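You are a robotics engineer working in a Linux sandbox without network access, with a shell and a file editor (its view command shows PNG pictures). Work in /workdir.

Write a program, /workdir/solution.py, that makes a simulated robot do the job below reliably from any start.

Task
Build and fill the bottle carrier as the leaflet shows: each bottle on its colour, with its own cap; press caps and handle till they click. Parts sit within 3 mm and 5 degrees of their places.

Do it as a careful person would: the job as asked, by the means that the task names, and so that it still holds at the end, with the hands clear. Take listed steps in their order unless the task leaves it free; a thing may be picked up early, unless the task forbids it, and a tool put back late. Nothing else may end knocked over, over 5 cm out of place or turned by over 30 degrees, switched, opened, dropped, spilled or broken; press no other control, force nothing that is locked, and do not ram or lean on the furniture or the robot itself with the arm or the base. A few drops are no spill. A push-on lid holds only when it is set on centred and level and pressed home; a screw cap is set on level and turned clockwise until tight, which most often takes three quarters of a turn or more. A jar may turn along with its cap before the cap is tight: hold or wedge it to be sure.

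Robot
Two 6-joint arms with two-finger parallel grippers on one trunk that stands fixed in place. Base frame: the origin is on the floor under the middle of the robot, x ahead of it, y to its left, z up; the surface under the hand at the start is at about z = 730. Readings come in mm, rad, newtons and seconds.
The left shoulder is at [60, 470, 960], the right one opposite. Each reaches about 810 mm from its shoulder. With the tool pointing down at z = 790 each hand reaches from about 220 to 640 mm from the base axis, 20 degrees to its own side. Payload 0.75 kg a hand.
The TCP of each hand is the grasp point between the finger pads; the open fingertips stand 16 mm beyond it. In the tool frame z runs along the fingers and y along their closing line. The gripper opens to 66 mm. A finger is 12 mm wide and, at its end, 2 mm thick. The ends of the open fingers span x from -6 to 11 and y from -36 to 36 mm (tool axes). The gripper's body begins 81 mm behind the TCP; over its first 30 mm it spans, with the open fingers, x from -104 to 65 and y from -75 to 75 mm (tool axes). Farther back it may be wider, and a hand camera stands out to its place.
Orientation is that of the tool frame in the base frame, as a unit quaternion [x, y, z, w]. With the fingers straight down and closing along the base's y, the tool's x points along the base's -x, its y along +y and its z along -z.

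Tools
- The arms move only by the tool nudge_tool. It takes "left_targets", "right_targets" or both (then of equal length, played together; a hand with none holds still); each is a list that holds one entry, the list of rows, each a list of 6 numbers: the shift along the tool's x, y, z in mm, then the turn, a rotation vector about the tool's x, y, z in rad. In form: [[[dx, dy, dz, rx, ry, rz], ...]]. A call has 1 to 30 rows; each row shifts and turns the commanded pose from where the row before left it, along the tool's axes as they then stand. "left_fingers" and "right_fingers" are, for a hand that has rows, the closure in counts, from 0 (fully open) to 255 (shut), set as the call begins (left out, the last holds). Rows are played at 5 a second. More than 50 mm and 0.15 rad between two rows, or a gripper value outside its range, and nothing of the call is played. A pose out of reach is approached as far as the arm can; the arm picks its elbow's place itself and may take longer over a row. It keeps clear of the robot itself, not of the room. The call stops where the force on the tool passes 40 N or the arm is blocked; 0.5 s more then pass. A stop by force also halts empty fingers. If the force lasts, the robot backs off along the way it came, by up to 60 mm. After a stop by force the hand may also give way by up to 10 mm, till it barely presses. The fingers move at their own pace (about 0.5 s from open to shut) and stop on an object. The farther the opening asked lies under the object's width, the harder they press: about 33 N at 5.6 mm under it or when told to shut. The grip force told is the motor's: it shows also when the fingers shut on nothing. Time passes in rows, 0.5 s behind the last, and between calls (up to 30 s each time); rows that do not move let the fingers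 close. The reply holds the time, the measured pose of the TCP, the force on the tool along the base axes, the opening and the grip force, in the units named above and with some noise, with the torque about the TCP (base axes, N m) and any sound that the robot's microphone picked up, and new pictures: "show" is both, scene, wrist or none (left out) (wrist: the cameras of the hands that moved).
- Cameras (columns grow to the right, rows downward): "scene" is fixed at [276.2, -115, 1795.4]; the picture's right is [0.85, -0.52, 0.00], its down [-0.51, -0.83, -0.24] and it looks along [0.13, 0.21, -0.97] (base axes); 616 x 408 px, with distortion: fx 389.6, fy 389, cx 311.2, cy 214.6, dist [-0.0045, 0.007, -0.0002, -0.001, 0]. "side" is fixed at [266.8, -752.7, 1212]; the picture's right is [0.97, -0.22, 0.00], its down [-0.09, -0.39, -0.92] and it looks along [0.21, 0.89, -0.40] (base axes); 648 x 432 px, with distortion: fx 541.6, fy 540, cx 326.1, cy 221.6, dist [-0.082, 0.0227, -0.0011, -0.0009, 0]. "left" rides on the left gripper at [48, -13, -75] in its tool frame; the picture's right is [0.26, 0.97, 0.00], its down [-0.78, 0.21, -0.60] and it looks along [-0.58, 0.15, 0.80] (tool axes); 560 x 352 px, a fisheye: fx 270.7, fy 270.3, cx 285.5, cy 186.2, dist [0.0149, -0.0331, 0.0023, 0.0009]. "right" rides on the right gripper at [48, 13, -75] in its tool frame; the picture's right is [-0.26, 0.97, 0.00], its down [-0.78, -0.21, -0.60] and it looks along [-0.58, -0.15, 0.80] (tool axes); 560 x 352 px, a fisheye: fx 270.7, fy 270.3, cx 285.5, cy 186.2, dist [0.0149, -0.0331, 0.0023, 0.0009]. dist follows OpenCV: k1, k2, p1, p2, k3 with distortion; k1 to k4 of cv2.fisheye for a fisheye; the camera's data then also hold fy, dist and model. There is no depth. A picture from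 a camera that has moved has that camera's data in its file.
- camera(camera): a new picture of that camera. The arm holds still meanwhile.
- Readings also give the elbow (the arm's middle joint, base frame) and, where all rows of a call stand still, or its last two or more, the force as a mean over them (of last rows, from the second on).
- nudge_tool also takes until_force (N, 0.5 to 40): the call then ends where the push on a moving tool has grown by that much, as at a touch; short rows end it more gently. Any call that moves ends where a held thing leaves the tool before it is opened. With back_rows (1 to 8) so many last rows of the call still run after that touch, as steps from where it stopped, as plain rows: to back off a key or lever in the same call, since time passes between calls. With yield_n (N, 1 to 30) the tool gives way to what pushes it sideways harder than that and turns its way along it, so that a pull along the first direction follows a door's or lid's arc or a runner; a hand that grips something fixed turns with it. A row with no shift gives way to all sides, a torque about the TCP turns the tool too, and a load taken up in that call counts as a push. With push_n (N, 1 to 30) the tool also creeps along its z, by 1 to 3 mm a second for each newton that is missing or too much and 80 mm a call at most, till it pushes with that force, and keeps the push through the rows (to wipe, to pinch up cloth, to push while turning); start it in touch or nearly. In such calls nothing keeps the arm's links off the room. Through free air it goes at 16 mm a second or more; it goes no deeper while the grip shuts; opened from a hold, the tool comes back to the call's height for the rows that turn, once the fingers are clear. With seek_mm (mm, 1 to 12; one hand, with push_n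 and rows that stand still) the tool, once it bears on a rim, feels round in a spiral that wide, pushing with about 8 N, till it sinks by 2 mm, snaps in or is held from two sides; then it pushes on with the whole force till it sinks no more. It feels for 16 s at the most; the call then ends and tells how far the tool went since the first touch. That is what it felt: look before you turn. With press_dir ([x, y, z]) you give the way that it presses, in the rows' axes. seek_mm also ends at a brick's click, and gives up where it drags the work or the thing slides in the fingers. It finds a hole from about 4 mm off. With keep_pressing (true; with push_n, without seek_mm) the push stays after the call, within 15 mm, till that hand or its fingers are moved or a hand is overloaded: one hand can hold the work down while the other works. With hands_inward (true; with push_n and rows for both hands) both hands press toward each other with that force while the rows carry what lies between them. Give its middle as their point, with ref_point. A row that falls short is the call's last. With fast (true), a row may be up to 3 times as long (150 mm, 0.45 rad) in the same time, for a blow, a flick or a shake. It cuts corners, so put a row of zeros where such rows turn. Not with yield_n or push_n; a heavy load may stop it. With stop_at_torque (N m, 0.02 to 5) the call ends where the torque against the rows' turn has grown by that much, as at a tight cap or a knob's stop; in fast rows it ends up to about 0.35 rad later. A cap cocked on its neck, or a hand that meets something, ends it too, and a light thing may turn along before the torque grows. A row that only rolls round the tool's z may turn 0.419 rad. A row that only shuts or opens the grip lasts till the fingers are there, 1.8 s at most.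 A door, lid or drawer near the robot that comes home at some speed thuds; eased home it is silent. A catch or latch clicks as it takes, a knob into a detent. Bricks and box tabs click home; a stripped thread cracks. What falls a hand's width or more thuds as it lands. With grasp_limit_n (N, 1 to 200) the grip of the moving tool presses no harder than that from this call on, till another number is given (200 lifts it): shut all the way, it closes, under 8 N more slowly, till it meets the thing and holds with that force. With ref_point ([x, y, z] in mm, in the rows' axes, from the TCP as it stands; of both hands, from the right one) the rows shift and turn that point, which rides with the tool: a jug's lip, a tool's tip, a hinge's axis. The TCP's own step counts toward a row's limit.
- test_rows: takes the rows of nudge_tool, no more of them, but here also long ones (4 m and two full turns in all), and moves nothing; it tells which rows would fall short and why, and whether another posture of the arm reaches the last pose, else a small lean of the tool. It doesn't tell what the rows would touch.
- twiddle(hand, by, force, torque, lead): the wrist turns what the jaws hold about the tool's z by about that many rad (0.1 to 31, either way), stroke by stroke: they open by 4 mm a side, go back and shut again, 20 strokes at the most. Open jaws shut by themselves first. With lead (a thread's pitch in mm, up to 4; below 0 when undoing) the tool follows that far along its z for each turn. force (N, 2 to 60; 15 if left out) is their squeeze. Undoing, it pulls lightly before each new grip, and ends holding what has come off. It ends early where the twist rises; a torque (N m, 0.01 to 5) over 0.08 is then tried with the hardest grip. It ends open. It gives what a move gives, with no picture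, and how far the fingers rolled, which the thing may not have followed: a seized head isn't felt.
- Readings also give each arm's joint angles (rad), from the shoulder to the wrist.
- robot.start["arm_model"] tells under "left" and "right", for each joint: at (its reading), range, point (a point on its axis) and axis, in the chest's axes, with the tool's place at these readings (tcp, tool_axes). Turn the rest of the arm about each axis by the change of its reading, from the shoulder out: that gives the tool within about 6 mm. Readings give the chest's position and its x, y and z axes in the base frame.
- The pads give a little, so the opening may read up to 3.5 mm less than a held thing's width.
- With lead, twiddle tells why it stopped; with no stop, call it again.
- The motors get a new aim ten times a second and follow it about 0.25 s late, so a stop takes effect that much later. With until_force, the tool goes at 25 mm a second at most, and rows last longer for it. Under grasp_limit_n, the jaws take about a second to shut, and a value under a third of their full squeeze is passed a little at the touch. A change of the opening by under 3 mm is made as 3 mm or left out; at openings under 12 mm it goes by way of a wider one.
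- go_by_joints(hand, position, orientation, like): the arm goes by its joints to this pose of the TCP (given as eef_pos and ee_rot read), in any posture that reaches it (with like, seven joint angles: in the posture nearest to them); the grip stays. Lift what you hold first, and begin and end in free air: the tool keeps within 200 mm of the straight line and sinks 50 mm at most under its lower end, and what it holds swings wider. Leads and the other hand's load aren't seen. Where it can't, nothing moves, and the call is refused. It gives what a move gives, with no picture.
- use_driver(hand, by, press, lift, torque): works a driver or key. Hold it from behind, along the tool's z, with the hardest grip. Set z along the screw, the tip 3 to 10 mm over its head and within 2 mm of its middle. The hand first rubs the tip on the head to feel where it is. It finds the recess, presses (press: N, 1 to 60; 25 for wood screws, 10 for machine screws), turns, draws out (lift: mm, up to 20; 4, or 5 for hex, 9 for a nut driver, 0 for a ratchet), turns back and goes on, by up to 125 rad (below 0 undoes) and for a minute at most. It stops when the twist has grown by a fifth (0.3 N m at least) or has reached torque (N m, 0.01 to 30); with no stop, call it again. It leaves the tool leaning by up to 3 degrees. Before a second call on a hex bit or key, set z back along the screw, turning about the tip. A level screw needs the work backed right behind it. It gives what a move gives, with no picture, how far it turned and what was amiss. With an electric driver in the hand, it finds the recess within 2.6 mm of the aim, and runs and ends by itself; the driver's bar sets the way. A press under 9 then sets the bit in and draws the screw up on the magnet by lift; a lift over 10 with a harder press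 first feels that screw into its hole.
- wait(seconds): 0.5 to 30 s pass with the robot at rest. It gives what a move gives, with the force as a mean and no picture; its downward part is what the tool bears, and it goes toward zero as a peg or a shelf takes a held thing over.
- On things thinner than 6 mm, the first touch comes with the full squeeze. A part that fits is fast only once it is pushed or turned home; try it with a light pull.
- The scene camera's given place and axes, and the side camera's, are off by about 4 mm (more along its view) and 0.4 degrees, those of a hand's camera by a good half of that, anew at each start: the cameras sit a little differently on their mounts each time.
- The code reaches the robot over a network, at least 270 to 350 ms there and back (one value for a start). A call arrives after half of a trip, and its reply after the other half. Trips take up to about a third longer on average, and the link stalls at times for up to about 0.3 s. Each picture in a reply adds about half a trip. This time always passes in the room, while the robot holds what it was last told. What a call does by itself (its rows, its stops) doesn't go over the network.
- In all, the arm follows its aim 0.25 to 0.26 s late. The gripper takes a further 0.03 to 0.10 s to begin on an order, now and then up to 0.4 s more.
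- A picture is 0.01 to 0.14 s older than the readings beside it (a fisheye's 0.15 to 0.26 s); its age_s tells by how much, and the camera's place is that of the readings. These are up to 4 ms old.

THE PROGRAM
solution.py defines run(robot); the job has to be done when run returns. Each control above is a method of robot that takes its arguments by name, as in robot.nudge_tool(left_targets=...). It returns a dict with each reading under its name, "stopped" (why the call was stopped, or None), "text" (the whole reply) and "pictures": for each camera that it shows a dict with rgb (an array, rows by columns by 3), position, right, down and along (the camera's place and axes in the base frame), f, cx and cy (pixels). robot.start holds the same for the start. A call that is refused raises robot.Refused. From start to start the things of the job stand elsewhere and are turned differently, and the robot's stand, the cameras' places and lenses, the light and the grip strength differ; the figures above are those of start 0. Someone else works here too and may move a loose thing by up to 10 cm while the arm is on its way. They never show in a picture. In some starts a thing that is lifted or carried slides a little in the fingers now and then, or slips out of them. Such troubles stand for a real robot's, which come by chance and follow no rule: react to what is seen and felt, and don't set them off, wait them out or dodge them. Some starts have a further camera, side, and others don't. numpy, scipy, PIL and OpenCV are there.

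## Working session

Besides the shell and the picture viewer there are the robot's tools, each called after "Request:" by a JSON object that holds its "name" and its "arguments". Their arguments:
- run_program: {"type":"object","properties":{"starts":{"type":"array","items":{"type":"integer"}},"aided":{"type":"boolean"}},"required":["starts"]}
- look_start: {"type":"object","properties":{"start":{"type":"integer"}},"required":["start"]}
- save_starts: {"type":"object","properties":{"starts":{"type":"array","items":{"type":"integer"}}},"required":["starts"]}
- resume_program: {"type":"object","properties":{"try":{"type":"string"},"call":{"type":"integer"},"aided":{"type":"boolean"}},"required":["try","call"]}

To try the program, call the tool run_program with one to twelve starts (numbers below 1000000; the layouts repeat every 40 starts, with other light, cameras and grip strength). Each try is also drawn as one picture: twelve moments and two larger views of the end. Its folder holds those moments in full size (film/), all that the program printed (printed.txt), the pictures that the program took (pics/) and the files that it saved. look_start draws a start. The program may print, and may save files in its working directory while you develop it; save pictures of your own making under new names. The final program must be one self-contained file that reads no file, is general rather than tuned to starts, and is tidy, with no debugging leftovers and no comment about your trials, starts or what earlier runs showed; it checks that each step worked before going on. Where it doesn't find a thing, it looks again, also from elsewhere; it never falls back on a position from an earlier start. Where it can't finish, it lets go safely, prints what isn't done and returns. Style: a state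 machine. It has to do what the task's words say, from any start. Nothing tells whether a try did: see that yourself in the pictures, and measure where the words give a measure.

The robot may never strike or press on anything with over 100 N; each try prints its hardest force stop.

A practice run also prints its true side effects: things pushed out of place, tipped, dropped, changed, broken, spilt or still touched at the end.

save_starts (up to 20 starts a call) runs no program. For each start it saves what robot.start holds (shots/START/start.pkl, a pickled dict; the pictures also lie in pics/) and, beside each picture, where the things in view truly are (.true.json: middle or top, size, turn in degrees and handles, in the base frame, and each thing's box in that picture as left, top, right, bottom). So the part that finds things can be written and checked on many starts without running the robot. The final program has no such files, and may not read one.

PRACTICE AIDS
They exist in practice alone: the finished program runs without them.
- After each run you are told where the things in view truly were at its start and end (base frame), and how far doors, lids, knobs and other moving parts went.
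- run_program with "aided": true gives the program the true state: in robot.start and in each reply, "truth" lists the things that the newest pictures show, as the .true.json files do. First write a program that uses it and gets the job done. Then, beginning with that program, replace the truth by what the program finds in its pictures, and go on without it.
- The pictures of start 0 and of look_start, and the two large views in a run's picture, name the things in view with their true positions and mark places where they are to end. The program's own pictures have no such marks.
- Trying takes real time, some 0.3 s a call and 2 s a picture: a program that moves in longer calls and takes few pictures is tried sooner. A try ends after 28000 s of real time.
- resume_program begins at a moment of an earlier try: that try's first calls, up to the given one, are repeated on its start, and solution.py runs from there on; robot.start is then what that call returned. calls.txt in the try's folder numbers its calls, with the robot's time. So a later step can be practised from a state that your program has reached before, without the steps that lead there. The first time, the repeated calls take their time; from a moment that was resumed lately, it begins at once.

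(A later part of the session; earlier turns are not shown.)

```bash
cd /workdir; sed -n 1,420p src/f_job.py
```

```text
# ---------------------------------------------------------------------------------------------------- the job

WORK_PLACE = np.array([305.0, 24.0])
STIR = spread(2.0, 0.0, 0.0, 1.0)


def grid(x, y, step, heights, yaws=(0,)):
    """Upright poses all over a patch of the table."""
    cells = np.array(list(product(np.arange(*x, step), np.arange(*y, step), heights)))
    poses = np.repeat([turn("z", yaw) for yaw in yaws], len(cells), 0)
    poses[:, :3, 3] = np.tile(cells, (len(yaws), 1))
    return poses


class Job:
    """The state machine. Each state is a method that returns the name of the next."""

    def __init__(self, robot):
        self.robot = robot
        self.belief = belief = Belief()
        self.left, self.right = self.arms = [Arm(robot, belief, name, self.hear) for name in ("left", "right")]
        self.left.fellow, self.right.fellow = self.right, self.left
        self.room = Body(belief, "room", room_shape(), local=np.eye(4))
        self.carrier = carrier = Body(belief, "carrier", carrier_shape())
        self.kit = Body(belief, "blue tray", kit_shape())
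        self.tray = Body(belief, "white tray", tray_shape((-128, 128), (-116.5, 116.5)))
        end_on = [fingertips((x, 0, 38), 180, tilt) for x, tilt in ((62, 48), (66, 52), (68, 58), (10, 0), (10, 15))]
        off_middle = [fingertips((22, 0, 38), yaw, tilt) for tilt in (0, 10, 20, 30) for yaw in (180, 0)]
        on_top = [fingertips((0, 0, 44), yaw, tilt) for tilt in (0, 10, 20, 30) for yaw in (180, 0)]
        self.boards = [Board(belief, "long divider", board_shape(186, 5, 60, (-32, 32), (53, 31)), carrier,
                             shift(z=FLOOR), WALL_TOP, end_on, [(x, 30, 0, 60) for x in (0, -12, 12)])]
        self.boards += [Board(belief, "short divider", board_shape(126, 5, 60, (0,), (5, 29)), carrier,
                              shift(x, 0, FLOOR) @ turn("z", 90), WALL_TOP, off_middle,
                              [(-24, 30, 0, 60), (24, 30, 0, 60)]) for x in (-32, 32)]
        self.boards += [Plate(belief, "name plate", plate_shape(), carrier, shift(0, -74.5, 12), 37.0, on_top,
                              [(0, 17, 90, 50)])]
        self.bottles = [Bottle(belief, colour, carrier) for colour in COLOURS]
        self.caps = [Cap(belief, colour, bottle) for colour, bottle in zip(COLOURS, self.bottles)]
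        self.handle = Handle(belief, carrier)
        self.steps = [self.boards[:1], self.boards[1:3], self.boards[3:], self.bottles, self.caps, [self.handle]]
        self.parts = [part for step in self.steps for part in step]
        self.part = None
        self.draws = self.setbacks = 0
        self.inspected = False
        self.state = "wake"

    def run(self):
        while self.state:
            self.step()

    def step(self):
        try:
            self.state = getattr(self, self.state)()
        except (Setback, self.robot.Refused) as setback:
            print(f"{self.state}: {setback}")
            self.setbacks += 1
            ending = {"abandon": "finish", "finish": "report"}
            self.state = ending.get(self.state, "recover" if self.setbacks < 25 else "abandon")

    def hear(self, text):
        """Notes whether the part in work has clicked home or popped off again."""
        sounds = re.findall(r"\b(snap|click|pop)", text)
        if sounds and self.part and self.part.clicks:
            self.part.done = self.part.clicked = sounds[-1] != "pop"

    # ------------------------------------------------------------------------------------------ seeing

    def peer(self, arm, target, swing, elevation, distance):
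        """Points the arm's camera at the target, so far round from the arm's own side, with the other arm away."""
        arm.fellow.park()
        return arm.watch(target, heading(target - arm.shoulder) + swing, elevation, distance)

    def look(self, *arms, skip=()):
        """Takes pictures, and fits the nearest things in them to keep the arms calibrated."""
        views = [arm.view() for arm in arms]
        for view in views:
            eye = view.camera.pose()[:3, 3]
            near = [body for body in (self.carrier, *self.parts) if body.known and body not in skip
                    and body.parent not in self.bottles and self.belief.exposure(body, view) > 0.3]
            near.sort(key=lambda body: norm(apply(body.pose(), body.shape.skin) - eye, axis=1).min())
            for body in near[:4]:
                self.belief.observe(body, [view], 0.7)
        return views

    def track(self, body, views, doubt, axes=None, scales=(1, 3, 8), enough=0.8):
        """Fits the body near its believed pose, allowing it more and more of a move. Returns how well it fits: 0 if it
        is not there, None if it is out of view. A faint fit counts only if more leeway does not shift it."""
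        before, merits, places, fits = self.belief.save(), [], [], []
        for number, scale in enumerate(scales):
            body.loosen(scale * doubt, axes)
            if (quality := self.belief.observe(body, views, 0)) is not None:
                merits.append(quality - 0.06 * number)
                places.append(body.middle())
                fits.append(self.belief.save())
            self.belief.restore(before)
            if quality is None or merits[-1] > enough:
                break
        if not fits:
            return None
        steady = len(fits) > 1 and norm(places[0] - places[-1]) < 1
        if max(merits) < (0.4 if steady else 0.55):
            return 0
        self.belief.restore(fits[np.argmax(merits)])
        return max(merits)

    def floor_at(self, point):
        """The height of the tray's floor or the table under a point."""
        for tray in (self.kit, self.tray):
            if tray.known and tray.shape.distance(apply(inv(tray.pose()), [(*point[:2], TABLE + 2)]))[0] < 0:
                return TABLE + TRAY_FLOOR
        return TABLE

    def best_of(self, body, view, poses, count, fit):
        """Tries the body at the likeliest of the poses and keeps the fit with the most merit, if any has some."""
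        before, best = self.belief.save(), (0, None)
        body.local = None
        cleared = self.belief.save()
        for pose in self.belief.candidates(body, view, poses, count):
            if (merit := fit(pose)) > best[0]:
                best = merit, self.belief.save()
            self.belief.restore(cleared)
        self.belief.restore(best[1] or before)
        return best[1] is not None

    def overlap(self, part):
        """How deep the part would reach into other things than trays."""
        return -self.belief.clearance([(part.shape, np.eye(4))], [part.pose()],
                                      (*part.load(), self.kit, self.tray, self.room))[0]

    def search(self, body, view, poses, least=0.75):
        """Looks all over a picture for a body that stands upright."""
        def fit(pose):
            round_part = isinstance(body, Round)
            if round_part and self.tray.known:
                pose = upright(pose, self.floor_at(pose[:3, 3]))
            self.belief.discover(body, view, pose, spread(60, 0.3, 0.05, 0 if round_part else 20))
            quality = self.belief.observe(body, [view], least) or 0
            shown = self.belief.exposure(body, view) > (0.55 if body is not self.carrier else 0.4)
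            return quality if quality > least and shown and not (round_part and self.overlap(body) > 4) else 0

        return self.best_of(body, view, poses, 3, fit)

    def scatter(self, part, place, reach):
        """The poses in which the part may lie within reach of a place, on the table or on other things."""
        radius = part.shape.bounds()[1]
        cells = grid(*(place[:2, None] + [-reach, reach]), min(radius / 5, 10), TABLE + np.array([3, 28, 52, 68, 108]))
        above = self.belief.distance(cells[:, :3, 3] + [0, 0, 8], (*part.load(), *self.left.limbs, *self.right.limbs))
        lying = []
        for rest, yaws in part.rests:
            points = apply(rest, part.shape.skin)
            foot = *(points.min(0) + points.max(0))[:2] / 2, points[:, 2].min()
            lying += [turn("z", yaw) @ inv(shift(*foot)) @ rest for yaw in yaws]
        cells = cells[(above > -4) & (above < 16 + radius / 5), None]
        return (cells.astype(np.float32) @ np.array(lying, np.float32)).reshape(-1, 4, 4)

    def rummage(self, part, view, place, reach):
        """Looks for a part that may lie in any way within reach of a place."""
        def fit(pose):
            self.belief.discover(part, view, screw(unscrew(pose)), spread(25, 8, 10, 15))
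            self.belief.observe(part, [view])
            part.loosen(part.shake, shift(*part.middle()))
            quality = self.belief.observe(part, [view]) or 0
            if quality < 0.75 or self.overlap(part) > 8:
                return 0
            return len(Sighting(view, part).points) * (2 * quality - 1)

        found = self.best_of(part, view, self.scatter(part, np.asarray(place), reach), 8, fit)
        part.fallen |= found
        return found

    def examine(self, part):
        """Looks from near by at a part that was found from afar: first afresh, then from another side."""
        target, sides = part.middle(), 0
        for arm, swing in product(sorted(self.arms, key=lambda arm: -arm.side * target[1]), (0, 60, -60)):
            if sides < 2 and self.peer(arm, target, swing, 65 - 15 * sides, 160 + part.shape.bounds()[1]):
                view, = self.look(arm, skip=[part])
                if not (self.track(part, [view], part.shake) if sides else self.rummage(part, view, target, 40)):
                    part.local = None
                    return False
                sides += 1
        return True

    def missing(self, body, view):
        """Fits the body to the picture, and tells whether it is unknown or plainly not where it was."""
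        if not body.known:
            return True
        shown = self.belief.exposure(body, view)
        return shown > 0.3 and not self.track(body, [view], STIR / 8, scales=(1, 12)) and shown > 0.55

    def take_stock(self, view):
        """Refines what is known with this picture and looks in it for what is not, or is not where it was."""
        if self.missing(self.carrier, view):
            self.search(self.carrier, view, grid((220, 720), (-220, 300), 10, [TABLE], range(0, 360, 10)))
        if not self.kit.known and self.search(self.kit, view, grid((380, 720), (-460, -40), 10, [TABLE],
                                                                   range(-130, -45, 5)), 0.8):
            places = (0, 0), (-45, -55), (-45, -110), (78, -85), (0, 54.5)
            for part, place in zip((*self.boards, self.handle), places):
                part.reset(self.kit, shift(*place, TRAY_FLOOR), spread(1, 0.3, 0.4 if part is self.handle else 1, 0.7))
            self.handle.loosen(np.radians([0, 0, 0, 2.7, 0, 0]), self.handle.pose())
        for part in (*self.boards, self.handle):
            self.missing(part, view)
        for bottle in sorted(self.bottles, key=lambda bottle: not bottle.known):
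            if not bottle.done and self.missing(bottle, view):
                self.search(bottle, view, grid((220, 740), (60, 640), 6, [TABLE + TRAY_FLOOR]), 0.7)
        if not self.tray.known and all(bottle.known for bottle in self.bottles):
            places = np.array([bottle.pose()[:3, 3] for bottle in self.bottles])
            self.tray.reset(None, shift(np.sort(places[:, 0])[-2] - 93, np.median(places[:, 1]), TABLE),
                            spread(9, 0, 0, 3))
            if self.belief.exposure(self.tray, view) < 0.4 or (self.belief.observe(self.tray, [view], 0.75) or 0) < 0.75:
                self.tray.local = None
        for cap in self.caps:
            if self.tray.known and not cap.done and self.missing(cap, view):
                self.search(cap, view, grid((200, 720), (0, 640), 4, [TABLE + 3]))

    def circle_carrier(self, arm, distance):
        """Lets the arm see the carrier in several postures, which settles the offsets of its joints."""
        target = self.carrier.pose()[:3, 3] + [0, 0, 20]
        for swing, elevation in ((0, 50), (55, 65), (-55, 65)):
            if self.peer(arm, target, swing, elevation, distance):
                view = arm.view()
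                arm.linkage.doubt_more()
                self.belief.observe(arm.hand, [view])
                self.track(self.carrier, [view], STIR / 4, scales=(1, 10, 30))

    # ------------------------------------------------------------------------------------------ states

    def wake(self):
        """Learns where each camera sits on its hand, from the fingers in its picture."""
        for arm in self.arms:
            arm.anchor()
            arm.move(arm.raised(arm.pose(), 1000))
            arm.park()
            arm.fingers(Arm.OPEN)
            self.belief.observe(arm.hand, [arm.view()])
        return "orient"

    def orient(self):
        """Finds the carrier and calibrates both arms on it."""
        stations = [(self.left, (500, 50), -35, 65, 380), (self.left, (560, 150), -20, 60, 330),
                    (self.right, (500, -30), 45, 65, 350), (self.right, (380, 50), 60, 70, 350)]
        for arm, target, yaw, elevation, distance in stations:
            if arm is self.right:
                self.left.park()
            if arm.watch(np.array([*target, TABLE + 20]), yaw, elevation, distance) and self.search(
                    self.carrier, arm.view(), grid((220, 720), (-220, 300), 10, [TABLE], range(0, 360, 10))):
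                self.circle_carrier(arm, 300)
                self.circle_carrier(arm.fellow, 300)
                return "survey"
        raise Setback("the carrier is not to be found")

    def survey(self):
        """Finds both trays and all parts."""
        kit = [(490, -240, 25, 78, 420), (500, -220, 0, 65, 350), (480, -320, 0, 75, 400), (520, -140, 30, 65, 380)]
        tray = [(540, 330, 0, 70, 400), (480, 270, -25, 70, 400), (380, 330, 0, 88, 400), (380, 200, -50, 80, 380),
                (420, 480, 20, 80, 350), (600, 330, -30, 55, 280), (280, 330, -60, 80, 350), (600, 240, 10, 55, 300)]
        for arm, stations, things in ((self.right, kit, [self.kit]), (self.left, tray, self.bottles + self.caps)):
            arm.fellow.park()
            for number, (x, y, yaw, elevation, distance) in enumerate(stations):
                if number < 2 or not all(thing.known for thing in things):
                    if arm.watch(np.array([x, y, TABLE + 20]), yaw, elevation, distance):
                        self.take_stock(arm.view())
        return "draw"

    def plan_drag(self):
        """Poses along which the carrier slides, clear of the other things, to where both arms reach it."""
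        cells = np.stack(np.meshgrid(np.arange(100, 900, 4.0), np.arange(-400, 500, 4.0)), -1)
        points = np.c_[cells.reshape(-1, 2), np.full(cells.size // 2, TABLE + 10)]
        taken = np.zeros(len(points), bool)
        for body in self.belief.solids((self.carrier, *self.left.limbs, *self.right.limbs)):
            taken |= body.shape.distance(apply(inv(body.pose()), points)) < 3
        free = (~taken).reshape(cells.shape[:2]).astype(np.uint8)
        room = 4 * (cv2.distanceTransform(free, cv2.DIST_L2, 5) - cv2.distanceTransform(1 - free, cv2.DIST_L2, 5))
        outline = np.array([complex(x, y) for x, y, _ in field((-102, 102), (-72, 72), 0, (9, 7))]
                           + [120, -120, -28 - 81j, 28 - 81j])
        pose = self.carrier.pose()
        start = np.array([*pose[:2, 3], heading(pose[:3, 0])])
        blend = np.array([np.interp(np.linspace(0, 3, 37), range(4), corner) for corner in np.eye(4)]).T
        best = np.inf, None
        for goal_yaw in start[2] + wrap(np.array([-90, 90]) - start[2]):
            mean = np.linspace(start, [*WORK_PLACE, goal_yaw], 4)
            width = np.array([(0, 0, 0), (50, 50, 30), (50, 50, 30), (12, 25, 2)], float)
            for _ in range(14):
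                draws = mean + width * self.belief.random.standard_normal((400, 4, 3))
                paths = blend @ draws
                feet = paths[..., :1] + 1j * paths[..., 1:2] + np.exp(1j * np.radians(paths[..., 2:])) * outline
                gaps = sample(room, (np.stack([feet.real, feet.imag], -1).reshape(400, -1, 2) - cells[0, 0]) / 4)
                crowding = np.maximum(0, 24 - gaps.reshape(feet.shape).min(2)) ** 2
                cost = (norm(np.diff(draws, axis=1) * [1, 1, 1.5], axis=2).sum(1) + 4 * crowding.mean(1)
                        + crowding.max(1) + 2 * crowding[:, -1] + 10 * np.maximum(0, 216 - feet[:, -1, -1].real) ** 2
                        + (((draws[:, -1] - [*WORK_PLACE, goal_yaw]) / [1.5, 2.5, 0.3]) ** 2).sum(1))
                elite = draws[np.argsort(cost)[:25]]
                mean, width = elite.mean(0), 0.7 * elite.std(0) + 0.4 * width
                if cost.min() < best[0]:
                    best = cost.min(), paths[cost.argmin()]
        return [shift(x, y, TABLE) @ turn("z", yaw) for x, y, yaw in best[1]]

    def draw(self):
        """Draws the carrier in by one of its walls, in as many goes as the arms need."""
        carrier, path = self.carrier, self.plan_drag()
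        distance, angle = gap(carrier.pose(), path[-1])
        if distance < 18 and angle < 8:
            return "calibrate"
        self.draws += 1
        if self.draws > 6:
            raise Setback("the carrier cannot be drawn in")
        spots = [(x, y * (WALL_Y + WALL / 2), 0) for x in (-64, 64) for y in (-1, 1)]
        spots += [(x * (WALL_X + WALL / 2), y, 90) for x in (-1, 1) for y in (-36, 36)]
        options = []
        for arm, (x, y, yaw), flip, tilt in product(self.arms, spots, (0, 180), (0, 15, 28, 40, 50)):
            hold = fingertips((x, y, WALL_TOP - 20), yaw + flip, tilt)
            if np.isfinite(arm.strain(path[0] @ hold) + arm.strain(shift(z=50) @ path[0] @ hold)):
                strains, rolls = [], [arm.joints(path[0] @ hold)[5]]
                for pose in path:
                    rolls.append(arm.joints(pose @ hold)[5])
                    if not np.isfinite(strain := arm.strain(pose @ hold)) or abs(rolls[-1] - rolls[-2]) > 1:
                        break
                    strains.append(strain)
                options.append((len(strains) - tilt / 25 - max(strains), len(strains), arm, hold))
        best = 0, 0, None, None
        for merit, count, arm, hold in sorted(options, key=lambda option: -option[0]):
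            if merit > best[0]:
                poses = [pose @ hold for pose in path[:count]]
                tight = np.flatnonzero(arm.room(poses, 40, (carrier, *arm.fellow.limbs)) < 12)
                free = tight[0] if len(tight) else count
                if merit - count + free > best[0]:
                    best = merit - count + free, free, arm, hold
        _, count, arm, hold = best
        if count < 3:
            raise Setback("no wall of the carrier is within reach")
        arm.fellow.park()
        arm.fingers(40)
        if not self.close_in(arm, carrier, hold, STIR):
            arm.back_off(60)
            self.find_carrier(arm)
            return "draw"
        if gap(carrier.pose(), path[0])[0] > 12:
            arm.back_off(60)
            return "draw"
        arm.fingers(0)
        if arm.grips(WALL):
            carrier.attach(arm.hand)
            for stretch in np.array_split(np.arange(1, count), -(-count // 13)):
                arm.move(*[shift(z=1) @ path[i] @ inv(carrier.local) for i in stretch], step=20, free=False)
            carrier.attach(None)
        carrier.reset(None, upright(carrier.pose(), TABLE), spread(5, 0.1, 0.05, 3))
        arm.fingers(30)
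        arm.back_off(70)
        arm.fingers(Arm.OPEN)
        self.find_carrier(arm)
        return "draw"

    def find_carrier(self, first):
        for arm in (first, first.fellow):
            if self.peer(arm, self.carrier.pose()[:3, 3], 0, 62, 260):
                view = arm.view()
                if self.track(self.carrier, [view], STIR) or self.search(
                        self.carrier, view, grid((220, 720), (-220, 300), 10, [TABLE], range(0, 360, 10))):
                    return
        raise Setback("the carrier is not to be found")

    def calibrate(self):
        for arm in self.arms:
            self.circle_carrier(arm, 210)
        return "choose"

    def close_in(self, arm, body, hold, doubt):
        """Brings the open fingers round the body, looking on the way. False if it is not as it was believed to be."""
        aloft = body.parent is arm.fellow.hand
        for distance in (75, 22):
            grasp = body.pose() @ hold
            stop = shift(*(distance * unit([0, 0, not aloft] - grasp[:3, 2]))) @ grasp
            if distance == 75:
                arm.travel(arm.raised(stop, 0))
            else:
                arm.move(stop)
            views = self.look(arm, skip=[body])
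            if not self.track(body, views, doubt) or gap(body.pose() @ hold, grasp)[0] > 15:
                return False
            if distance == 75 and body is self.part and body.fallen and body.mistaken(*views):
                return False
        if aloft:
            arm.meet(body.pose() @ hold)
        else:
            arm.settle(body.pose() @ hold, 1.2)
        return True

    def rate(self, arm, part, base, hold, lift, width):
        """For the part at a pose and a hand in a hold: the merit, the room and the best of the turns that look alike."""
        poses = [base @ turn("z", angle) @ hold for angle in part.turns]
        strains = np.array([max(arm.strain(pose), arm.strain(shift(z=lift) @ pose)) for pose in poses])
        rooms = np.full(len(poses), -np.inf)
        within = np.flatnonzero(np.isfinite(strains))
        if len(within):
            rooms[within] = arm.room([poses[i] for i in within], width, (*part.load(), *arm.fellow.limbs))
        merits = np.minimum(rooms, 0.2 * np.minimum(rooms, 8) + 2.4) - 1.5 * strains
        choice = np.argmax(merits)
        return merits[choice], rooms[choice], turn("z", part.turns[choice])

    def rate_seat(self, arm, part, hold):
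        return self.rate(arm, part, part.home.pose() @ part.seat, hold, part.entry, min(Arm.OPEN, part.girth + 12))

    def plan_grasp(self, part):
        """Chooses the arm, the hold and the turn at the seat that leave the hand room and strain the arm least.
        Returns that room."""
        found = -np.inf, -np.inf
        part.width, part.passing = part.girth, False
        for arm, (rank, hold) in product(self.arms, enumerate(part.holds)):
            here, room, spin = self.rate(arm, part, part.pose(), hold, part.lift, part.opening())
            if here - 0.1 * rank > found[0]:
                there, space, respin = self.rate_seat(arm, part, hold)
                if min(here, there) - 0.1 * rank > found[0]:
                    found = min(here, there) - 0.1 * rank, min(room, space)
                    part.arm, part.hold, part.goal = arm, spin @ hold, part.seat @ respin @ inv(spin)
        return found[1]

    def plan_pick(self, part):
        """Chooses the arm and the hold for picking up a part that lies so that it has to change hands."""
        found = -np.inf, -np.inf
```

```bash
cd /workdir; sed -n 420,800p src/f_job.py
```

```text
        found = -np.inf, -np.inf
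        for arm, (hold, width) in product(self.arms, part.picks):
            merit, room, spin = self.rate(arm, part, part.pose(), hold, part.lift, min(Arm.OPEN, width + part.play))
            merit += slant(part.pose() @ spin @ hold) / 40
            if room >= 0 and merit > found[0]:
                found = merit, room
                part.arm, part.hold, part.width, part.passing = arm, spin @ hold, width, True
        return found[1]

    def plan_takeover(self, part):
        """The holds, each with its goal, in which the other hand has most room to take the part and to put it in."""
        giver, taker = part.arm, part.arm.fellow
        hand = [(gripper_shape(min(Arm.OPEN, part.girth + part.play)), np.eye(4))]
        others = [body for body in self.belief.solids() if body is not giver.hand]
        options = []
        for rank, hold in enumerate(part.holds):
            there, space, respin = self.rate_seat(taker, part, hold)
            for spin in (turn("z", angle) for angle in part.turns if space > 0):
                way = [part.pose() @ spin @ hold @ shift(z=-back) for back in (0, 25, 50, 75)]
                if (room := self.belief.clearance(hand, way, others).min()) > 2:
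                    options.append((min(room, 10) / 2 + there - 0.1 * rank, spin @ hold, part.seat @ respin @ inv(spin)))
        return sorted(options, key=lambda option: -option[0])[:16]

    def offer(self, part):
        """Holds the part out where the other arm reaches it with ease. Returns that arm's hold and goal."""
        giver, taker = part.arm, part.arm.fellow
        takeovers, options = self.plan_takeover(part), []
        for x, y, z, yaw, tilt, roll in self.belief.random.uniform((360, -90, 930, -20, 0, -180),
                                                                   (520, 90, 1200, 140, 105, 180), (1200, 6)):
            pose = pointing((x, y, z), -giver.side * yaw, tilt) @ turn("z", roll)
            if (strain := giver.strain(pose)) < 1.5:
                for merit, hold, goal in takeovers:
                    grasp = pose @ part.local @ hold
                    if (other := taker.strain(grasp)) < 1.5:
                        other = max(other, taker.strain(grasp @ shift(z=-75)))
                        options.append((merit - 2 * (strain + other), pose, hold, goal))
        for merit, pose, hold, goal in sorted(options, key=lambda option: -option[0])[:30]:
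            with giver.imagine(pose):
                way = [part.pose() @ hold @ shift(z=-back) for back in (0, 75)]
                free = np.isfinite(merit) and taker.room(way, Arm.OPEN, (*part.load(), giver.hand)).min() > 30
            if free and giver.go(pose):
                return hold, goal
        raise Setback(f"the {part.name} cannot change hands")

    def choose(self):
        """Picks the next part, in the order of the leaflet."""
        steps = [[part for part in step if not (part.done or part.given_up)] for step in self.steps]
        waiting = next((step for step in steps if step), [])
        if waiting in ([], [self.handle]) and not self.inspected:
            return "inspect"
        if not waiting:
            return "finish"
        if not all(part.known for part in waiting):
            self.part = next(part for part in waiting if not part.known)
            return "locate"
        if isinstance(waiting[0], Bottle):
            waiting.sort(key=lambda part: (not part.standing(), -norm(part.pose()[:3, 3] - self.left.shoulder)))
        rooms = {}
        for part in sorted(waiting, key=lambda part: not part.fallen):
            rooms[part] = self.plan_grasp(part)
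            if rooms[part] < 0 and part.fallen:
                rooms[part] = self.plan_pick(part)
            if rooms[part] > (0.5 if part.fallen else 2.5):
                break
        self.part = part = max(rooms, key=rooms.get)
        part.attempts += 1
        if rooms[part] >= 0 and part.attempts <= 7:
            return "grasp"
        if isinstance(part, Bottle) and part.standing():
            part.given_up = True
            return "choose"
        if part.attempts > 7:
            return "abandon"
        raise Setback(f"no room to take the {part.name}")

    def take_post(self, part):
        """Sends the other arm to watch the part's seat from the side, clear of the arm that works there."""
        worker, watcher = part.arm, part.arm.fellow
        stops = [self.tool_at(part, pose) for pose in (*part.looks(), np.eye(4))]
        target = apply(part.place() @ part.looks()[-1], part.shape.skin.mean(0))
        posts = [watcher.facing(target, *way) for way in product(range(-180, 180, 20), (22, 36, 50), (190, 250, 310))]
        posts = [watcher.pose()] + [post for post in posts if watcher.strain(post) < 1.5]
        rooms = watcher.room(posts, Arm.OPEN)
        for stop in (shift(z=70) @ stops[0], *stops):
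            with worker.imagine(stop):
                rooms = np.minimum(rooms, watcher.room(posts, Arm.OPEN))
        merits = np.full(len(posts), -np.inf)
        with worker.imagine(stops[-2]):
            for i in np.flatnonzero(rooms > 30):
                with watcher.imagine(posts[i]):
                    sights = [target - arm.camera.pose()[:3, 3] for arm in self.arms]
                    merits[i] = (2 * self.belief.exposure(part, watcher.eye) + norm(np.cross(*unit(np.array(sights))))
                                 + self.belief.exposure(part.home, watcher.eye) + 0.4 * (i == 0)
                                 - norm(target - watcher.camera.pose()[:3, 3]) / 250 - watcher.strain(posts[i]) / 4)
        if any(i == 0 or watcher.go(posts[i]) for i in np.argsort(-merits)[:6] if np.isfinite(merits[i])):
            watcher.fingers(Arm.OPEN)
        elif not watcher.park() and rooms[0] < 10:
            raise Setback(f"the {watcher.name} arm cannot get out of the way")

    def grasp(self):
        part, arm = self.part, self.part.arm
        self.inspected = False
        if arm.side * arm.fellow.pose()[1, 3] > 0:
            arm.fellow.park()
        arm.claim([part.pose() @ part.hold])
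        standing = isinstance(part, Bottle) and part.standing() and not part.passing
        if standing:
            self.take_post(part)
        arm.anchor()
        arm.fingers(part.opening())
        if not self.close_in(arm, part, part.hold, STIR):
            raise Setback(f"the {part.name} is not as it was seen")
        arm.fingers(0)
        if not arm.grips(part.width):
            raise Setback(f"the fingers missed the {part.name}")
        part.lay, part.mishaps = shift(*-part.pose()[:3, 3]) @ part.pose(), 0
        part.attach(arm.hand)
        part.loosen(part.shake / 2, arm.pads())
        if standing:
            self.track(part, self.look(*self.arms, skip=[part]), spread(0.3), scales=(1, 8))
            arm.move(self.tool_at(part, np.eye(4)), free=False)
            return "centre"
        arm.move(shift(z=part.lift) @ arm.pose(), step=20)
        return "hand_over" if part.passing else "carry"

    def hand_over(self):
        """Passes the part to the other hand, which takes it the way it has to go in."""
        part, giver, taker = self.part, self.part.arm, self.part.arm.fellow
        if not self.track(part, self.look(giver, skip=[part]), part.slide, giver.pads()):
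            raise Setback(f"the {part.name} is not seen in the fingers")
        taker.park()
        hold, goal = self.offer(part)
        self.track(part, self.look(giver, skip=[part]), part.slide / 2, giver.pads())
        giver.hand.loosen(spread(2.5, 2.5, 0.5, 0.5))
        taker.anchor()
        taker.fingers(min(Arm.OPEN, part.girth + part.play))
        if not self.close_in(taker, part, hold, part.shake / 2):
            raise Setback(f"the {part.name} is not as it was seen")
        taker.fingers(0)
        if not taker.grips(part.girth):
            raise Setback(f"the fingers missed the {part.name}")
        giver.fingers(part.opening())
        part.arm, part.hold, part.goal, part.lay = taker, hold, goal, np.eye(4)
        part.width, part.passing = part.girth, False
        part.attach(taker.hand)
        part.loosen(part.shake / 2, taker.pads())
        giver.retreat(80)
        giver.park()
        return "carry"

    def tool_at(self, part, pose):
        """The pose of the hand that has the part at this pose relative to its seat."""
        return part.place() @ pose @ inv(part.local)

    def carry(self):
        """Takes the part to just over its seat, finding with both cameras how it sits in the fingers."""
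        part, arm = self.part, self.part.arm
        arm.claim([self.tool_at(part, pose) for pose in (*part.looks(), np.eye(4))])
        for number, pose in enumerate(part.looks()):
            if number == 0:
                arm.travel(arm.raised(self.tool_at(part, pose), 0))
                self.take_post(part)
                arm.anchor()
            else:
                arm.move(self.tool_at(part, pose))
            views = self.look(*self.arms, skip=[part, part.home, self.carrier])
            if self.track(self.carrier, views, STIR / 4, enough=0.65) == 0:
                arm.back_off(60)
                self.find_carrier(arm.fellow)
                raise Setback("the carrier was not where it had been")
            if part.home is not self.carrier:
                self.track(part.home, views, spread(0.5), scales=(1,) if number else (1, 3))
            if not self.track(part, views, part.slide / (3 if number else 1), arm.pads()):
                raise Setback(f"the {part.name} is not seen in the fingers")
        if isinstance(part, Bottle):
            part.local = shift(*arm.bias) @ part.local
        return "insert"

    def insert(self):
        """Lowers the part in short steps, till it is down or bears on something. One that strays from its line
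        before it has entered is raised for another go."""
        part, arm = self.part, self.part.arm
        first, *way = part.way_in()
        foot = part.local[:3, 3]
        arm.settle(self.tool_at(part, first), 0.8, foot)
        for pose in way:
            for push in part.pushes:
                height = part.error()[2, 3]
                if height > part.rim and not push:
                    arm.steer(foot)
                arm.drive(self.tool_at(part, pose), push=push)
                at_rim = height > part.rim and (part.error()[2, 3] < part.rim + 2 or arm.miss()[2] > 2.2)
                if at_rim and norm(arm.miss(foot)[:2]) > part.capture + 0.4 * part.strays:
                    part.strays += 1
                    arm.move(self.tool_at(part, part.looks()[-1]))
                    return "insert"
                if arm.miss()[2] < 2.2 or part.error()[2, 3] < part.rest:
                    break
            if arm.miss()[2] >= 2.2 or part.error()[2, 3] < part.rest:
                break
        if isinstance(part, Bottle) and part.error()[2, 3] < 8:
            return "centre"
        if push:
            arm.unload()
        return "release"

    def centre(self):
        """Slides a bottle on the floor of its cell to the middle of its dot."""
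        part, arm, push = self.part, self.part.arm, 0
        for attempt in range(8):
            *aside, height = part.error()[:3, 3]
            if norm(aside) < 0.6 + 0.12 * attempt and height < 1.2 + 0.15 * attempt:
                break
            push += 2 if height > 1.2 and push < 8 else 0
            arm.steer(part.local[:3, 3])
            arm.drive(self.tool_at(part, np.eye(4)), push=push)
        return "release"

    def review(self, part):
        """Looks with both cameras how the part and what bears it stand now."""
        views = self.look(*self.arms, skip=[part, part.home, self.carrier])
        self.track(self.carrier, views, STIR / 2)
        if part.home is not self.carrier:
            self.track(part.home, views, spread(0.5), scales=(1, 3))
        if not part.clicked and not self.track(part, views, part.shake / 10, scales=(1, 10, 30, 80), enough=0.6):
            raise Setback(f"the {part.name} is not where it was left")

    def release(self):
        """Lets the part go. Where a bottle then stands tells how far the cameras misjudge one in the fingers."""
        part, arm = self.part, self.part.arm
        expected, first = part.error()[:3, 3], part.attempts == 1
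        part.let_go()
        arm.fingers(part.ajar())
        arm.back_off(60)
        self.review(part)
        if isinstance(part, Bottle) and part.standing() and first:
            surprise = (inv(arm.pose()) @ self.carrier.pose())[:3, :2] @ (part.error()[:2, 3] - expected[:2])
            arm.bias += np.clip(surprise, -1.5, 1.5) * [0.6, 0.3, 0]
        return "check"

    def press(self):
        """Presses on the middle of the part, harder and harder till it clicks. Of a part that has no click, the
        fingertips tell how far it has gone down."""
        part, arm = self.part, self.part.arm
        part.presses += 1
        arm.fingers(part.pressing_width)
        top = apply(part.pose(), (0, 0, part.top))
        yaws = range(-180, 180, 15) if isinstance(part, Round) else heading(part.pose()[:3, 1]) + np.array([0, 180])
        options = [fingertips(top, yaw, tilt) for tilt in (0, 6, 12, 18) for yaw in yaws]
        aim = min(options, key=lambda pose: arm.strain(pose) + (180 - slant(pose)) / 10 + gap(pose, arm.pose())[1] / 200)
        arm.travel(shift(z=25) @ aim)
        arm.settle(shift(z=7) @ aim, 1)
        for push in range(0, 56 if part.clicks else 20, 4):
            arm.drive(shift(z=-1) @ aim, push=push)
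            aim[2, 3] = min(aim[2, 3], arm.pose()[2, 3])
            if part.clicked or arm.force > 32:
                break
        arm.unload()
        if part.clicked:
            part.reset(part.home, part.goal, part.shake / 10)
        elif part.clicks:
            part.loosen(part.shake / 2)
        else:
            part.local = shift(z=apply(arm.pose(), (2.5, 0, 16.9))[2] - top[2]) @ part.local
            part.let_go()
        arm.back_off(55)
        self.review(part)
        return "check"

    def check(self):
        part = self.part
        part.done = part.clicked if part.clicks else part.seated()
        if not part.done and part.entered() and part.presses < 2 * part.attempts:
            return "press"
        if isinstance(part, Cap):
            part.home.done = part.home.seated()
        return "choose"

    def inspect(self):
        """Looks at the filled carrier from both sides, and has what is off its place put right."""
        target = apply(self.carrier.pose(), (0, 0, 70))
        for bottle in self.bottles:
            bottle.loosen(bottle.shake / 2)
        for arm in self.arms:
            if self.peer(arm, target, 0, 60, 230):
                view = arm.view()
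                self.track(self.carrier, [view], STIR / 2)
                for bottle in self.bottles:
                    self.track(bottle, [view], bottle.shake / 5, scales=(1,))
        for bottle in self.bottles:
            bottle.done = bottle.seated()
        self.inspected = True
        return "choose"

    def recover(self):
        """Gets the hands out of what went wrong, and goes on with the part if it is still in the fingers."""
        part = self.part
        if part and part.held():
            arm = part.arm
            if part.clicked:
                return "release"
            if part.passing and arm.fellow.cramped():
                arm.fellow.fingers(Arm.OPEN)
                arm.fellow.retreat(70)
            if arm.grips(part.width):
                part.mishaps += 1
                if not part.passing:
                    arm.back_off(np.clip(part.lift - part.error()[2, 3], 0, part.lift))
                return "put_down" if part.mishaps > 2 else "hand_over" if part.passing else "carry"
            part.parent, part.local, part.fallen = None, None, True
            arm.back_off(70)
        elif part and part.parent is part.home:
            part.fallen = True
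        if self.carrier.parent:
            self.carrier.attach(None)
        for arm in self.arms:
            if arm.cramped():
                arm.fingers(min(Arm.OPEN, arm.width + 12))
                arm.back_off(70)
        return "orient" if part is None else "choose" if part.clicked else "locate"

    def locate(self):
        """Looks for a part that is not where it should be, first round that place and then everywhere. One that has
        fallen may have upset others."""
        part = self.part
        places = [part.middle()[:2]] if part.known else [part.arm.pose()[:2, 3]] if part.arm else []
        places += [(500, 300), (330, 20), (500, -250), (330, 450), (580, -20), (330, -400)]
        for place, side, (swing, elevation) in product(places, (1, -1), ((0, 75), (50, 60))):
            target, arm = np.array([*place, TABLE + 20]), self.left if side * place[1] >= 0 else self.right
            if self.peer(arm, target, swing, elevation, 330):
                view = arm.view()
                self.take_stock(view)
                shown = part.known and self.belief.exposure(part, view) > 0.4
                there = shown and (self.track(part, [view], STIR / 4, scales=(1,)) or 0) > 0.7 * part.fallen
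                if there or self.rummage(part, view, target, 240):
                    for other in self.parts:
                        if part.fallen and other.known and not other.done and self.missing(other, view):
                            self.rummage(other, view, other.middle(), 140)
                    if there or self.examine(part):
                        return "choose"
        return "abandon"

    def put_down(self):
        """Sets the part in the fingers down on a free spot of the table, lying as it did, to take it afresh."""
        part, arm = self.part, self.part.arm
        height = TABLE - apply(part.lay, part.shape.skin)[:, 2].min()
        spots = grid((260, 600), (-440, 450), 40, [height], range(0, 360, 30)) @ part.lay @ inv(part.local)
        spots = [spot for spot in spots if arm.strain(spot) < 1]
        if not spots:
            raise Setback(f"there is no place to put the {part.name} down")
        rooms = arm.room(shift(z=40) @ spots, None, arm.fellow.limbs)
        spot = spots[np.argmax(np.minimum(rooms, 40) - [arm.strain(spot) for spot in spots])]
        arm.travel(shift(z=40) @ spot)
        arm.settle(shift(z=5) @ spot, 3)
        arm.drive(shift(z=-1) @ spot, push=2)
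        part.attach(None)
        part.loosen(part.shake)
        part.fallen = True
        arm.fingers(part.opening())
        arm.back_off(70)
        return "locate"

    def abandon(self):
        if self.part and self.part.held() and self.part.arm.grips(self.part.width):
            self.put_down()
        return "finish"

    def finish(self):
        for arm in (*self.arms, self.left):
            arm.park()
        return "report"

    def report(self):
        missing = [part.name for part in self.parts if not part.done]
        print("not done: " + ", ".join(missing) if missing else "The carrier is built and filled.")


def run(robot):
    Job(robot).run()
```

```bash
cd /workdir; cat dev/x_rum.py; cat dev/mkset.py; cat dev/wrap.py; cat dev/build.sh
```

```text
from ck import *
import time
def placed(points, poses):
    return points @ poses[:, :3, :3].swapaxes(1, 2) + poses[:, None, :3, 3]
def sketch(shape, eyes, count):
    """for many eyes in the shape's own frame"""
    stride=max(1,(len(shape.edges)+2*len(shape.tubes))//count)
    e,t=shape.edges[::stride].astype(np.float32),shape.tubes[::stride].astype(np.float32)
    side=unit(np.cross(t[:,3:6],eyes[:,None]-t[:,:3]))
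    pts=[np.broadcast_to(e[:,:3],(len(eyes),len(e),3))]+[t[:,:3]+s*t[:,6:7]*side for s in(-1,1)]
    dirs=[np.broadcast_to(e[:,3:6],(len(eyes),len(e),3))]+[t[:,3:6]+s*t[:,7:]*side for s in(-1,1)]
    return np.concatenate(pts,1),np.concatenate(dirs,1)
SAT=float(os.environ.get('SAT',.35)); WC=float(os.environ.get('WC',.3))
def suits(shape,view,poses,blur,count,smooth):
    out=[]
    back=inv(view.camera.pose()).astype(np.float32)
    for f in range(0,len(poses),8000):
        P=back@poses[f:f+8000]
        eyes=-np.einsum('kji,kj->ki',P[:,:3,:3],P[:,:3,3])
        pts,dirs=sketch(shape,eyes,count)
        px=view.project(placed(pts,P)); x,y=np.moveaxis(unit(view.project(placed(pts+dirs,P))-px),-1,0)
        a=(sample(view.directions(blur),px)*np.dstack([y*y-x*x,-2*x*y])).sum(2)
        tot=np.clip(a,-.1,SAT).mean(1)
        for colour,points,weight in shape.patches:
            tot+=WC*weight*sample(smooth[colour],view.project(placed(points,P))).mean(1)
        out.append(tot)
    return np.concatenate(out)
def facing(part,view,poses):
    if isinstance(part,Round): return np.ones(len(poses))
    mid=placed(part.shape.bounds()[0][None],poses)[:,0]
    return abs((unit(mid-view.camera.pose()[:3,3])*poses[:,:3,1]).sum(1))
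def nms(shape,poses,merit,count,dist):
    marks=placed(np.r_[shape.skin[::len(shape.skin)//4],[(0,0,30)]],poses) if shape.colour is None else placed(np.array([(0,0,0),(0,0,shape.skin[:,2].max()+20.)]),poses)
    merit=merit.copy(); found=[]
    while len(found)<count and merit.max(initial=0)>0:
        i=merit.argmax(); found.append(i); merit[norm(marks-marks[i],axis=2).max(1)<dist]=0
    return found
def cands(job,part,view,place,reach,c):
    shape=part.shape; B=job.belief; mid,rad=shape.bounds()
    smooth={colour: cv2.GaussianBlur(view.colour(colour),(0,0),2) for colour,_,_ in shape.patches}
    poses=job.scatter(part,np.asarray(place),reach); n0=len(poses)
    M=placed(mid[None],poses)[:,0]
    ok=np.concatenate([B.visible(view,m,part,solid=False) for m in np.array_split(M,len(M)//20000+1)])&(facing(part,view,poses)>.3)
    poses=poses[ok]
    if not len(poses): return []
    merit=suits(shape,view,poses,3.5,28,smooth)
    top=np.argsort(-merit)[:20000]; poses,merit=poses[top],merit[top]
    poses=poses[nms(shape,poses,merit,int(os.environ.get('K',200)),rad/4)]
    d0=norm(placed(mid[None],poses)[:,0]-c,axis=1)
    for blur,size in((3.5,1),(3.5,.6),(2,.4),(2,.25),(2,.15)):
        st=B.random.standard_normal((len(poses),60,6))*size*np.array([6,6,6,.14,.14,.14]); st[:,0]=0
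        D=np.tile(np.eye(4,dtype=np.float32),(st.size//6,1,1)); D[:,:3,:3]=Rotation.from_rotvec(st.reshape(-1,6)[:,3:]).as_matrix(); D[:,:3,3]=st.reshape(-1,6)[:,:3]+mid-D[:,:3,:3]@mid
        T=poses[:,None]@D.reshape(-1,60,4,4)
        m=suits(shape,view,T.reshape(-1,4,4),blur,60,smooth).reshape(-1,60)
        poses,merit=T[np.arange(len(T)),m.argmax(1)],m.max(1)
    sk=shape.skin[::max(1,len(shape.skin)//24)]
    pen=B.distance(placed(sk,poses).reshape(-1,3),(part,)).reshape(len(poses),-1).min(1)
    core=placed(.7*sk+.3*mid,poses).reshape(-1,3)
    ex=B.visible(view,core,part,solid=False).reshape(len(poses),-1).mean(1)
    merit=merit*(pen>-14)*(pen<20)*(facing(part,view,poses)>.25)*(ex>.5)
    f=nms(shape,poses,merit,8,rad/5)
    d=norm(placed(mid[None],poses[f])[:,0]-c,axis=1)
    print(f'    n {n0} coarse rank',np.flatnonzero(d0<15)[:3],'fine',' '.join(f'{m:.2f}/{x:.0f}' for m,x in zip(merit[f],d)))
    return poses[f]
def rummage(job,part,view,place,reach,c):
    B=job.belief; part.local=None; cleared=B.save(); res=[]
    for pose in cands(job,part,view,place,reach,c):
        B.discover(part,view,screw(unscrew(pose.astype(float))),spread(8,8,5,5))
        B.observe(part,[view]); part.loosen(part.shake,shift(*part.middle())); q=B.observe(part,[view],0) or 0
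        n=len(Sighting(view,part).points)
        res.append((q,n,job.overlap(part),facing(part,view,part.pose()[None])[0],norm(part.middle()-c),slant(part.pose()),part.pose())); B.restore(cleared)
    return res
if __name__=='__main__':
    S=pickle.load(open('set.pkl','rb')); CC={}; ims=[]
    for k in eval(sys.argv[1]):
        run,n0,n,name,c,tilt,d=S[k]
        if run not in CC: CC={run:calls(run)}
        j=renew(ckload(f'{run}/ck/{n0:04d}_locate.pkl')); p=j.part; v=pic_view(j,CC[run],n); a=getattr(j,v.camera.name)
        a.hand.shape=gripper_shape(66.); a.fellow.linkage.angles=a.fellow.joints(pointing((300,330*a.fellow.side,1000),-30*a.fellow.side))
        j.belief.observe(j.carrier,[v],.7)
        print(k,run[-2:],n,name,c,tilt,d); t=time.time()
        res=rummage(j,p,v,c+np.random.default_rng(k).uniform(-1,1,3)*(60 if d>260 else 10),240 if d>260 else 40,c)
        res.sort(key=lambda r:-r[1]*(2*r[0]-1))
        print(f'    {time.time()-t:.0f}s',' | '.join(f'q{q:.2f} n{n} o{o:.0f} f{f:.1f} d{e:.0f} s{s:.0f}' for q,n,o,f,e,s,_ in res[:4]))
        if res: p.local=res[0][-1]
        cv2.imwrite(f'/tmp/k{k:02d}.png',draw(v,[p],1.5))
"""collect far views of dropped parts: (run, ck, call, part index, truth centre)"""
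from ck import *
import re
S=[]
for run in sorted(glob.glob('../runs/'+sys.argv[1]+'_start*')):
    C=calls(run); lines=open(run+'/out.txt').read().split('\n'); states=[(int(l.split()[1]),l.split()[2]) for l in lines if l.startswith('==')]
    for i,l in enumerate(lines):
        if l.startswith('EMULATED'):
            n0=next(int(x.split()[1]) for x in lines[i:] if x.startswith('==') and 'locate' in x)
            j=ckload(f'{run}/ck/{n0:04d}_locate.pkl'); p=j.part
            T=eval(next(x for x in lines[i:] if 'TRUTH' in x).split('TRUTH')[1])
            others=[q.middle() for q in j.parts if q is not p and q.known and q.name==p.name]
            if not T: continue
            c=np.array(max(T,key=lambda t:min([norm(o-t[1]) for o in others],default=0))[1])
            end=next((n for n,s in states if n>n0 and s in('carry','hand_over')),1e9)
            for n in sorted(C):
                if n0<n<end and C[n][0]=='camera':
                    st=[s for m,s in states if m<n][-1]
                    if st!='locate': continue
                    tt=[t for t in C[n][2].get('truth') or [] if all(w in t['name'] for w in p.name.split()) and norm(np.array(t['centre'])-c)<3]
                    v=pic_view(j,C,n); px=v.pixels(c[None])
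                    vis=bool(j.belief.visible(v,c[None]+[0,0,6],p)[0]); d=norm(v.camera.pose()[:3,3]-c)
                    if vis and tt and d<480: S.append((run,n0,n,p.name,c,tt[0]['tilt'],round(d)))
pickle.dump(S,open('set.pkl','wb'))
for s in S: print(s)


# ======== practice wrapper (not part of the final program)
import pickle, sys, os, time, io, traceback
np.set_printoptions(suppress=True,precision=1,linewidth=200)
RESUME=None; UNTIL=None; EXP=None; DROP=None
#OPTIONS
class Proxy:
    def __init__(s,robot):
        s.r=robot; s.start=robot.start; s.Refused=robot.Refused; s.log=[('start',{},robot.start)]; s.n=0; s.t=0
    def __getattr__(s,name):
        def f(**k):
            s.n+=1
            try: r=getattr(s.r,name)(**k)
            except s.Refused as e: print('   REFUSED',name,e); s.log.append((name,k,e)); raise
            s.log.append((name,k,r)); s.t=r.get('time_s',s.t); s.last=r
            x=[l for l in r['text'].split('\n') if l and not l.startswith(('left_','right_','chest','time_s','left j','right j','stops so far'))] if name!='camera' else ''
            if x: print('   TXT',s.n,x)
            return r
        return f
def _d(M): return np.r_[M[:3,3],heading(M[:3,0]),slant(M)]
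def _e(M): return unscrew(M)*[1,1,1,57.3,57.3,57.3]
PX=None; VIEWS=[]
_obs=Belief.observe
def _observe(self,body,views,least=0.45):
    b=body.pose().copy(); q=_obs(self,body,views,least)
    if q is not None: print(f'      obs {body.name} {"+".join(v.tag for v in views)} q={q:.2f}{"" if q>=least else " REJ"}',_e(inv(b)@body.pose()) if q>=least else '')
    return q
Belief.observe=_observe
def _flush():
    os.makedirs('ov',exist_ok=True)
    while VIEWS:
        v=VIEWS.pop(); im=cv2.resize(np.clip(v.image,0,255).astype(np.uint8)[...,::-1],None,fx=1.5,fy=1.5,interpolation=cv2.INTER_CUBIC)
        for b in v.camera.belief.solids():
            if b.name in('room','forearm'): continue
            s=Sighting(v,b)
            if len(s.points):
                for u in (s.pixels(s.points)+.5)*1.5-.5: cv2.circle(im,tuple(np.round(u*16).astype(int)),11,(255,255,0),-1,cv2.LINE_AA,4)
        cv2.imwrite(f'ov/{v.tag}.jpg',im,[1,88])
_vi=View.__init__
def _vinit(self,p,c):
    _vi(self,p,c); self.tag=f'{PX.n:04d}{c.name[0]}'
    if OVERLAY and PX.n: VIEWS.append(self)
View.__init__=_vinit
OVERLAY=globals().get('OVERLAY',True)
_pl=Arm.play
JOB=None; DROPPED=[]; RNG=None
def _play(self,rows,**o):
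    _flush(); p=JOB and JOB.part
    if DROP and not o and JOB.state=='carry' and p.arm is self and p.held() and len(rows)>5 and p not in DROPPED:
        DROPPED.append(p)
        if DROP(p,RNG):
            k=int(RNG.integers(1,max(2,int(.7*len(rows))))); _pl(self,rows[:k]); print('EMULATED DROP',p.name,self.pose()[:3,3].round(),k,len(rows))
            _pl(self,rows[k:k+2],**{self.name+'_fingers':int(max(0,(66-p.width-8)/.259))}); _pl(self,[[0.]*6]*2); self.call('wait',seconds=1); _pl(self,[[0.]*6]*2,**{self.name+'_fingers':255})
            print('   TRUTH',[(t['name'],t['centre'],t.get('tilt')) for t in PX.last.get('truth') or [] if all(w in t['name'] for w in p.name.split())])
            JOB.setbacks=0; self.anchor(); raise Setback('emulated slip')
    _pl(self,rows,**o)
    if o: print(f'   {PX.n} {self.name[0]} fingers',o.get(self.name+'_fingers'),'w',self.width,'F',PX.last[self.name+'_gripper_force'])
Arm.play=_play
_mv=Arm.drive
def _drive(self,*poses,**k):
    _flush(); _mv(self,*poses,**k); P=self.pose(); T=poses[-1]; held=[b for b in self.belief.bodies if b.parent is self.hand and isinstance(b,Part)]
    print(f'   {PX.n} {self.name[0]} t{PX.t:.0f} to',T[:3,3].round(),'err',self.miss(),f'{gap(P,T)[1]:.1f}d F',np.array(PX.last[self.name+'_force']).round(),k.get('push') or '',*[('part',b.error()[:3,3]) [1] for b in held if b.home.known and norm(b.error()[:2,3])<20])
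Arm.drive=_drive
class _P(pickle.Pickler):
    def persistent_id(s,o):
        if isinstance(o,Proxy): return 'robot'
        if type(o).__name__=='method': return 'robot'
        if isinstance(o,type) and o.__name__ in globals() and globals()[o.__name__] is o: return 'class:'+o.__name__
class _U(pickle.Unpickler):
    def persistent_load(s,i): return PX if i=='robot' else globals()[i[6:]]
def _load(path):
    old,n=_U(open(path,'rb')).load(); job=Job(PX); PX.n=n
    keep=[i for i,b in enumerate(old.belief.bodies) if b.name!='scene']; ix=np.concatenate([np.arange(6*i,6*i+6) for i in keep]); old.belief.cov=old.belief.cov[np.ix_(ix,ix)]; old.belief.bodies=[old.belief.bodies[i] for i in keep]
    m={id(a):b for a,b in zip(old.belief.bodies,job.belief.bodies)}; m.update({id(a):b for a,b in zip(old.arms,job.arms)})
    tr=lambda v: m.get(id(v),v)
    job.belief.cov=old.belief.cov; job.belief.random=old.belief.random
    for a,b in [*zip(old.belief.bodies,job.belief.bodies),*zip(old.arms,job.arms),(old,job)]:
        for k,v in vars(a).items():
            if k in('belief','robot','seat','holds','picks','origin','rim','eye','limbs','span','scene','hear') or k=='shape' or (k=='opening' and not isinstance(b,Arm)) or (a is old and isinstance(v,list) and k not in('log',)) : continue
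            setattr(b,k,tr(v))
    for a in job.arms: a.hand.shape=gripper_shape(round(a.width*2)/2)
    return job
def run(robot):
    global PX,JOB,RNG
    real=sys.stdout; sys.stdout=open('out.txt','w',buffering=1); PX=Proxy(robot); t0=time.time(); job=None
    try:
        if RESUME:
            PX.start=pickle.load(open(os.path.dirname(RESUME)+'/start.pkl','rb')); job=_load(RESUME)
        else: job=Job(PX)
        JOB=job; RNG=np.random.default_rng(int(PX.start['pictures']['left']['rgb'].sum())+PX.n)
        os.makedirs('ck',exist_ok=True); pickle.dump(PX.start,open('ck/start.pkl','wb'))
        if EXP: EXP(job); job.state=None
        while job.state:
            _flush(); name=job.part.name if job.part else ''
            print(f'== {PX.n} {job.state} {name} t={PX.t:.0f} real={time.time()-t0:.0f} cpu={time.process_time():.0f}')
            if UNTIL and eval(UNTIL): break
            _P(open(f'ck/{PX.n:04d}_{job.state}.pkl','wb')).dump((job,PX.n))
            if job.state=='check': p=job.part; print('CHECK',p.name,p.seated(),p.clicked,_e(p.error()),_e(p.home.error())[:3] if isinstance(p,Cap) else '')
            job.step()
        _flush()
    except Exception: traceback.print_exc(file=sys.stdout); traceback.print_exc(file=real)
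    finally:
        pickle.dump(PX.log,open('log.pkl','wb'))
        if job:
            for b in job.belief.solids(): print('END',b.name,_d(b.pose()))
            for a in job.arms: print('END',a.name,np.degrees(a.linkage.local),a.linkage.parent.local[:3,3]-a.shoulder)
        sys.stdout=real
#!/bin/bash
# usage: dev/build.sh ["python options line"]
cd /workdir; cat src/*.py > solution.py; python - "$1" <<'PY'
import sys
open('solution.py','a').write(open('dev/wrap.py').read().replace('#OPTIONS',sys.argv[1] if len(sys.argv)>1 else ''))
PY
python -c "import ast;ast.parse(open('/workdir/solution.py').read())"
```

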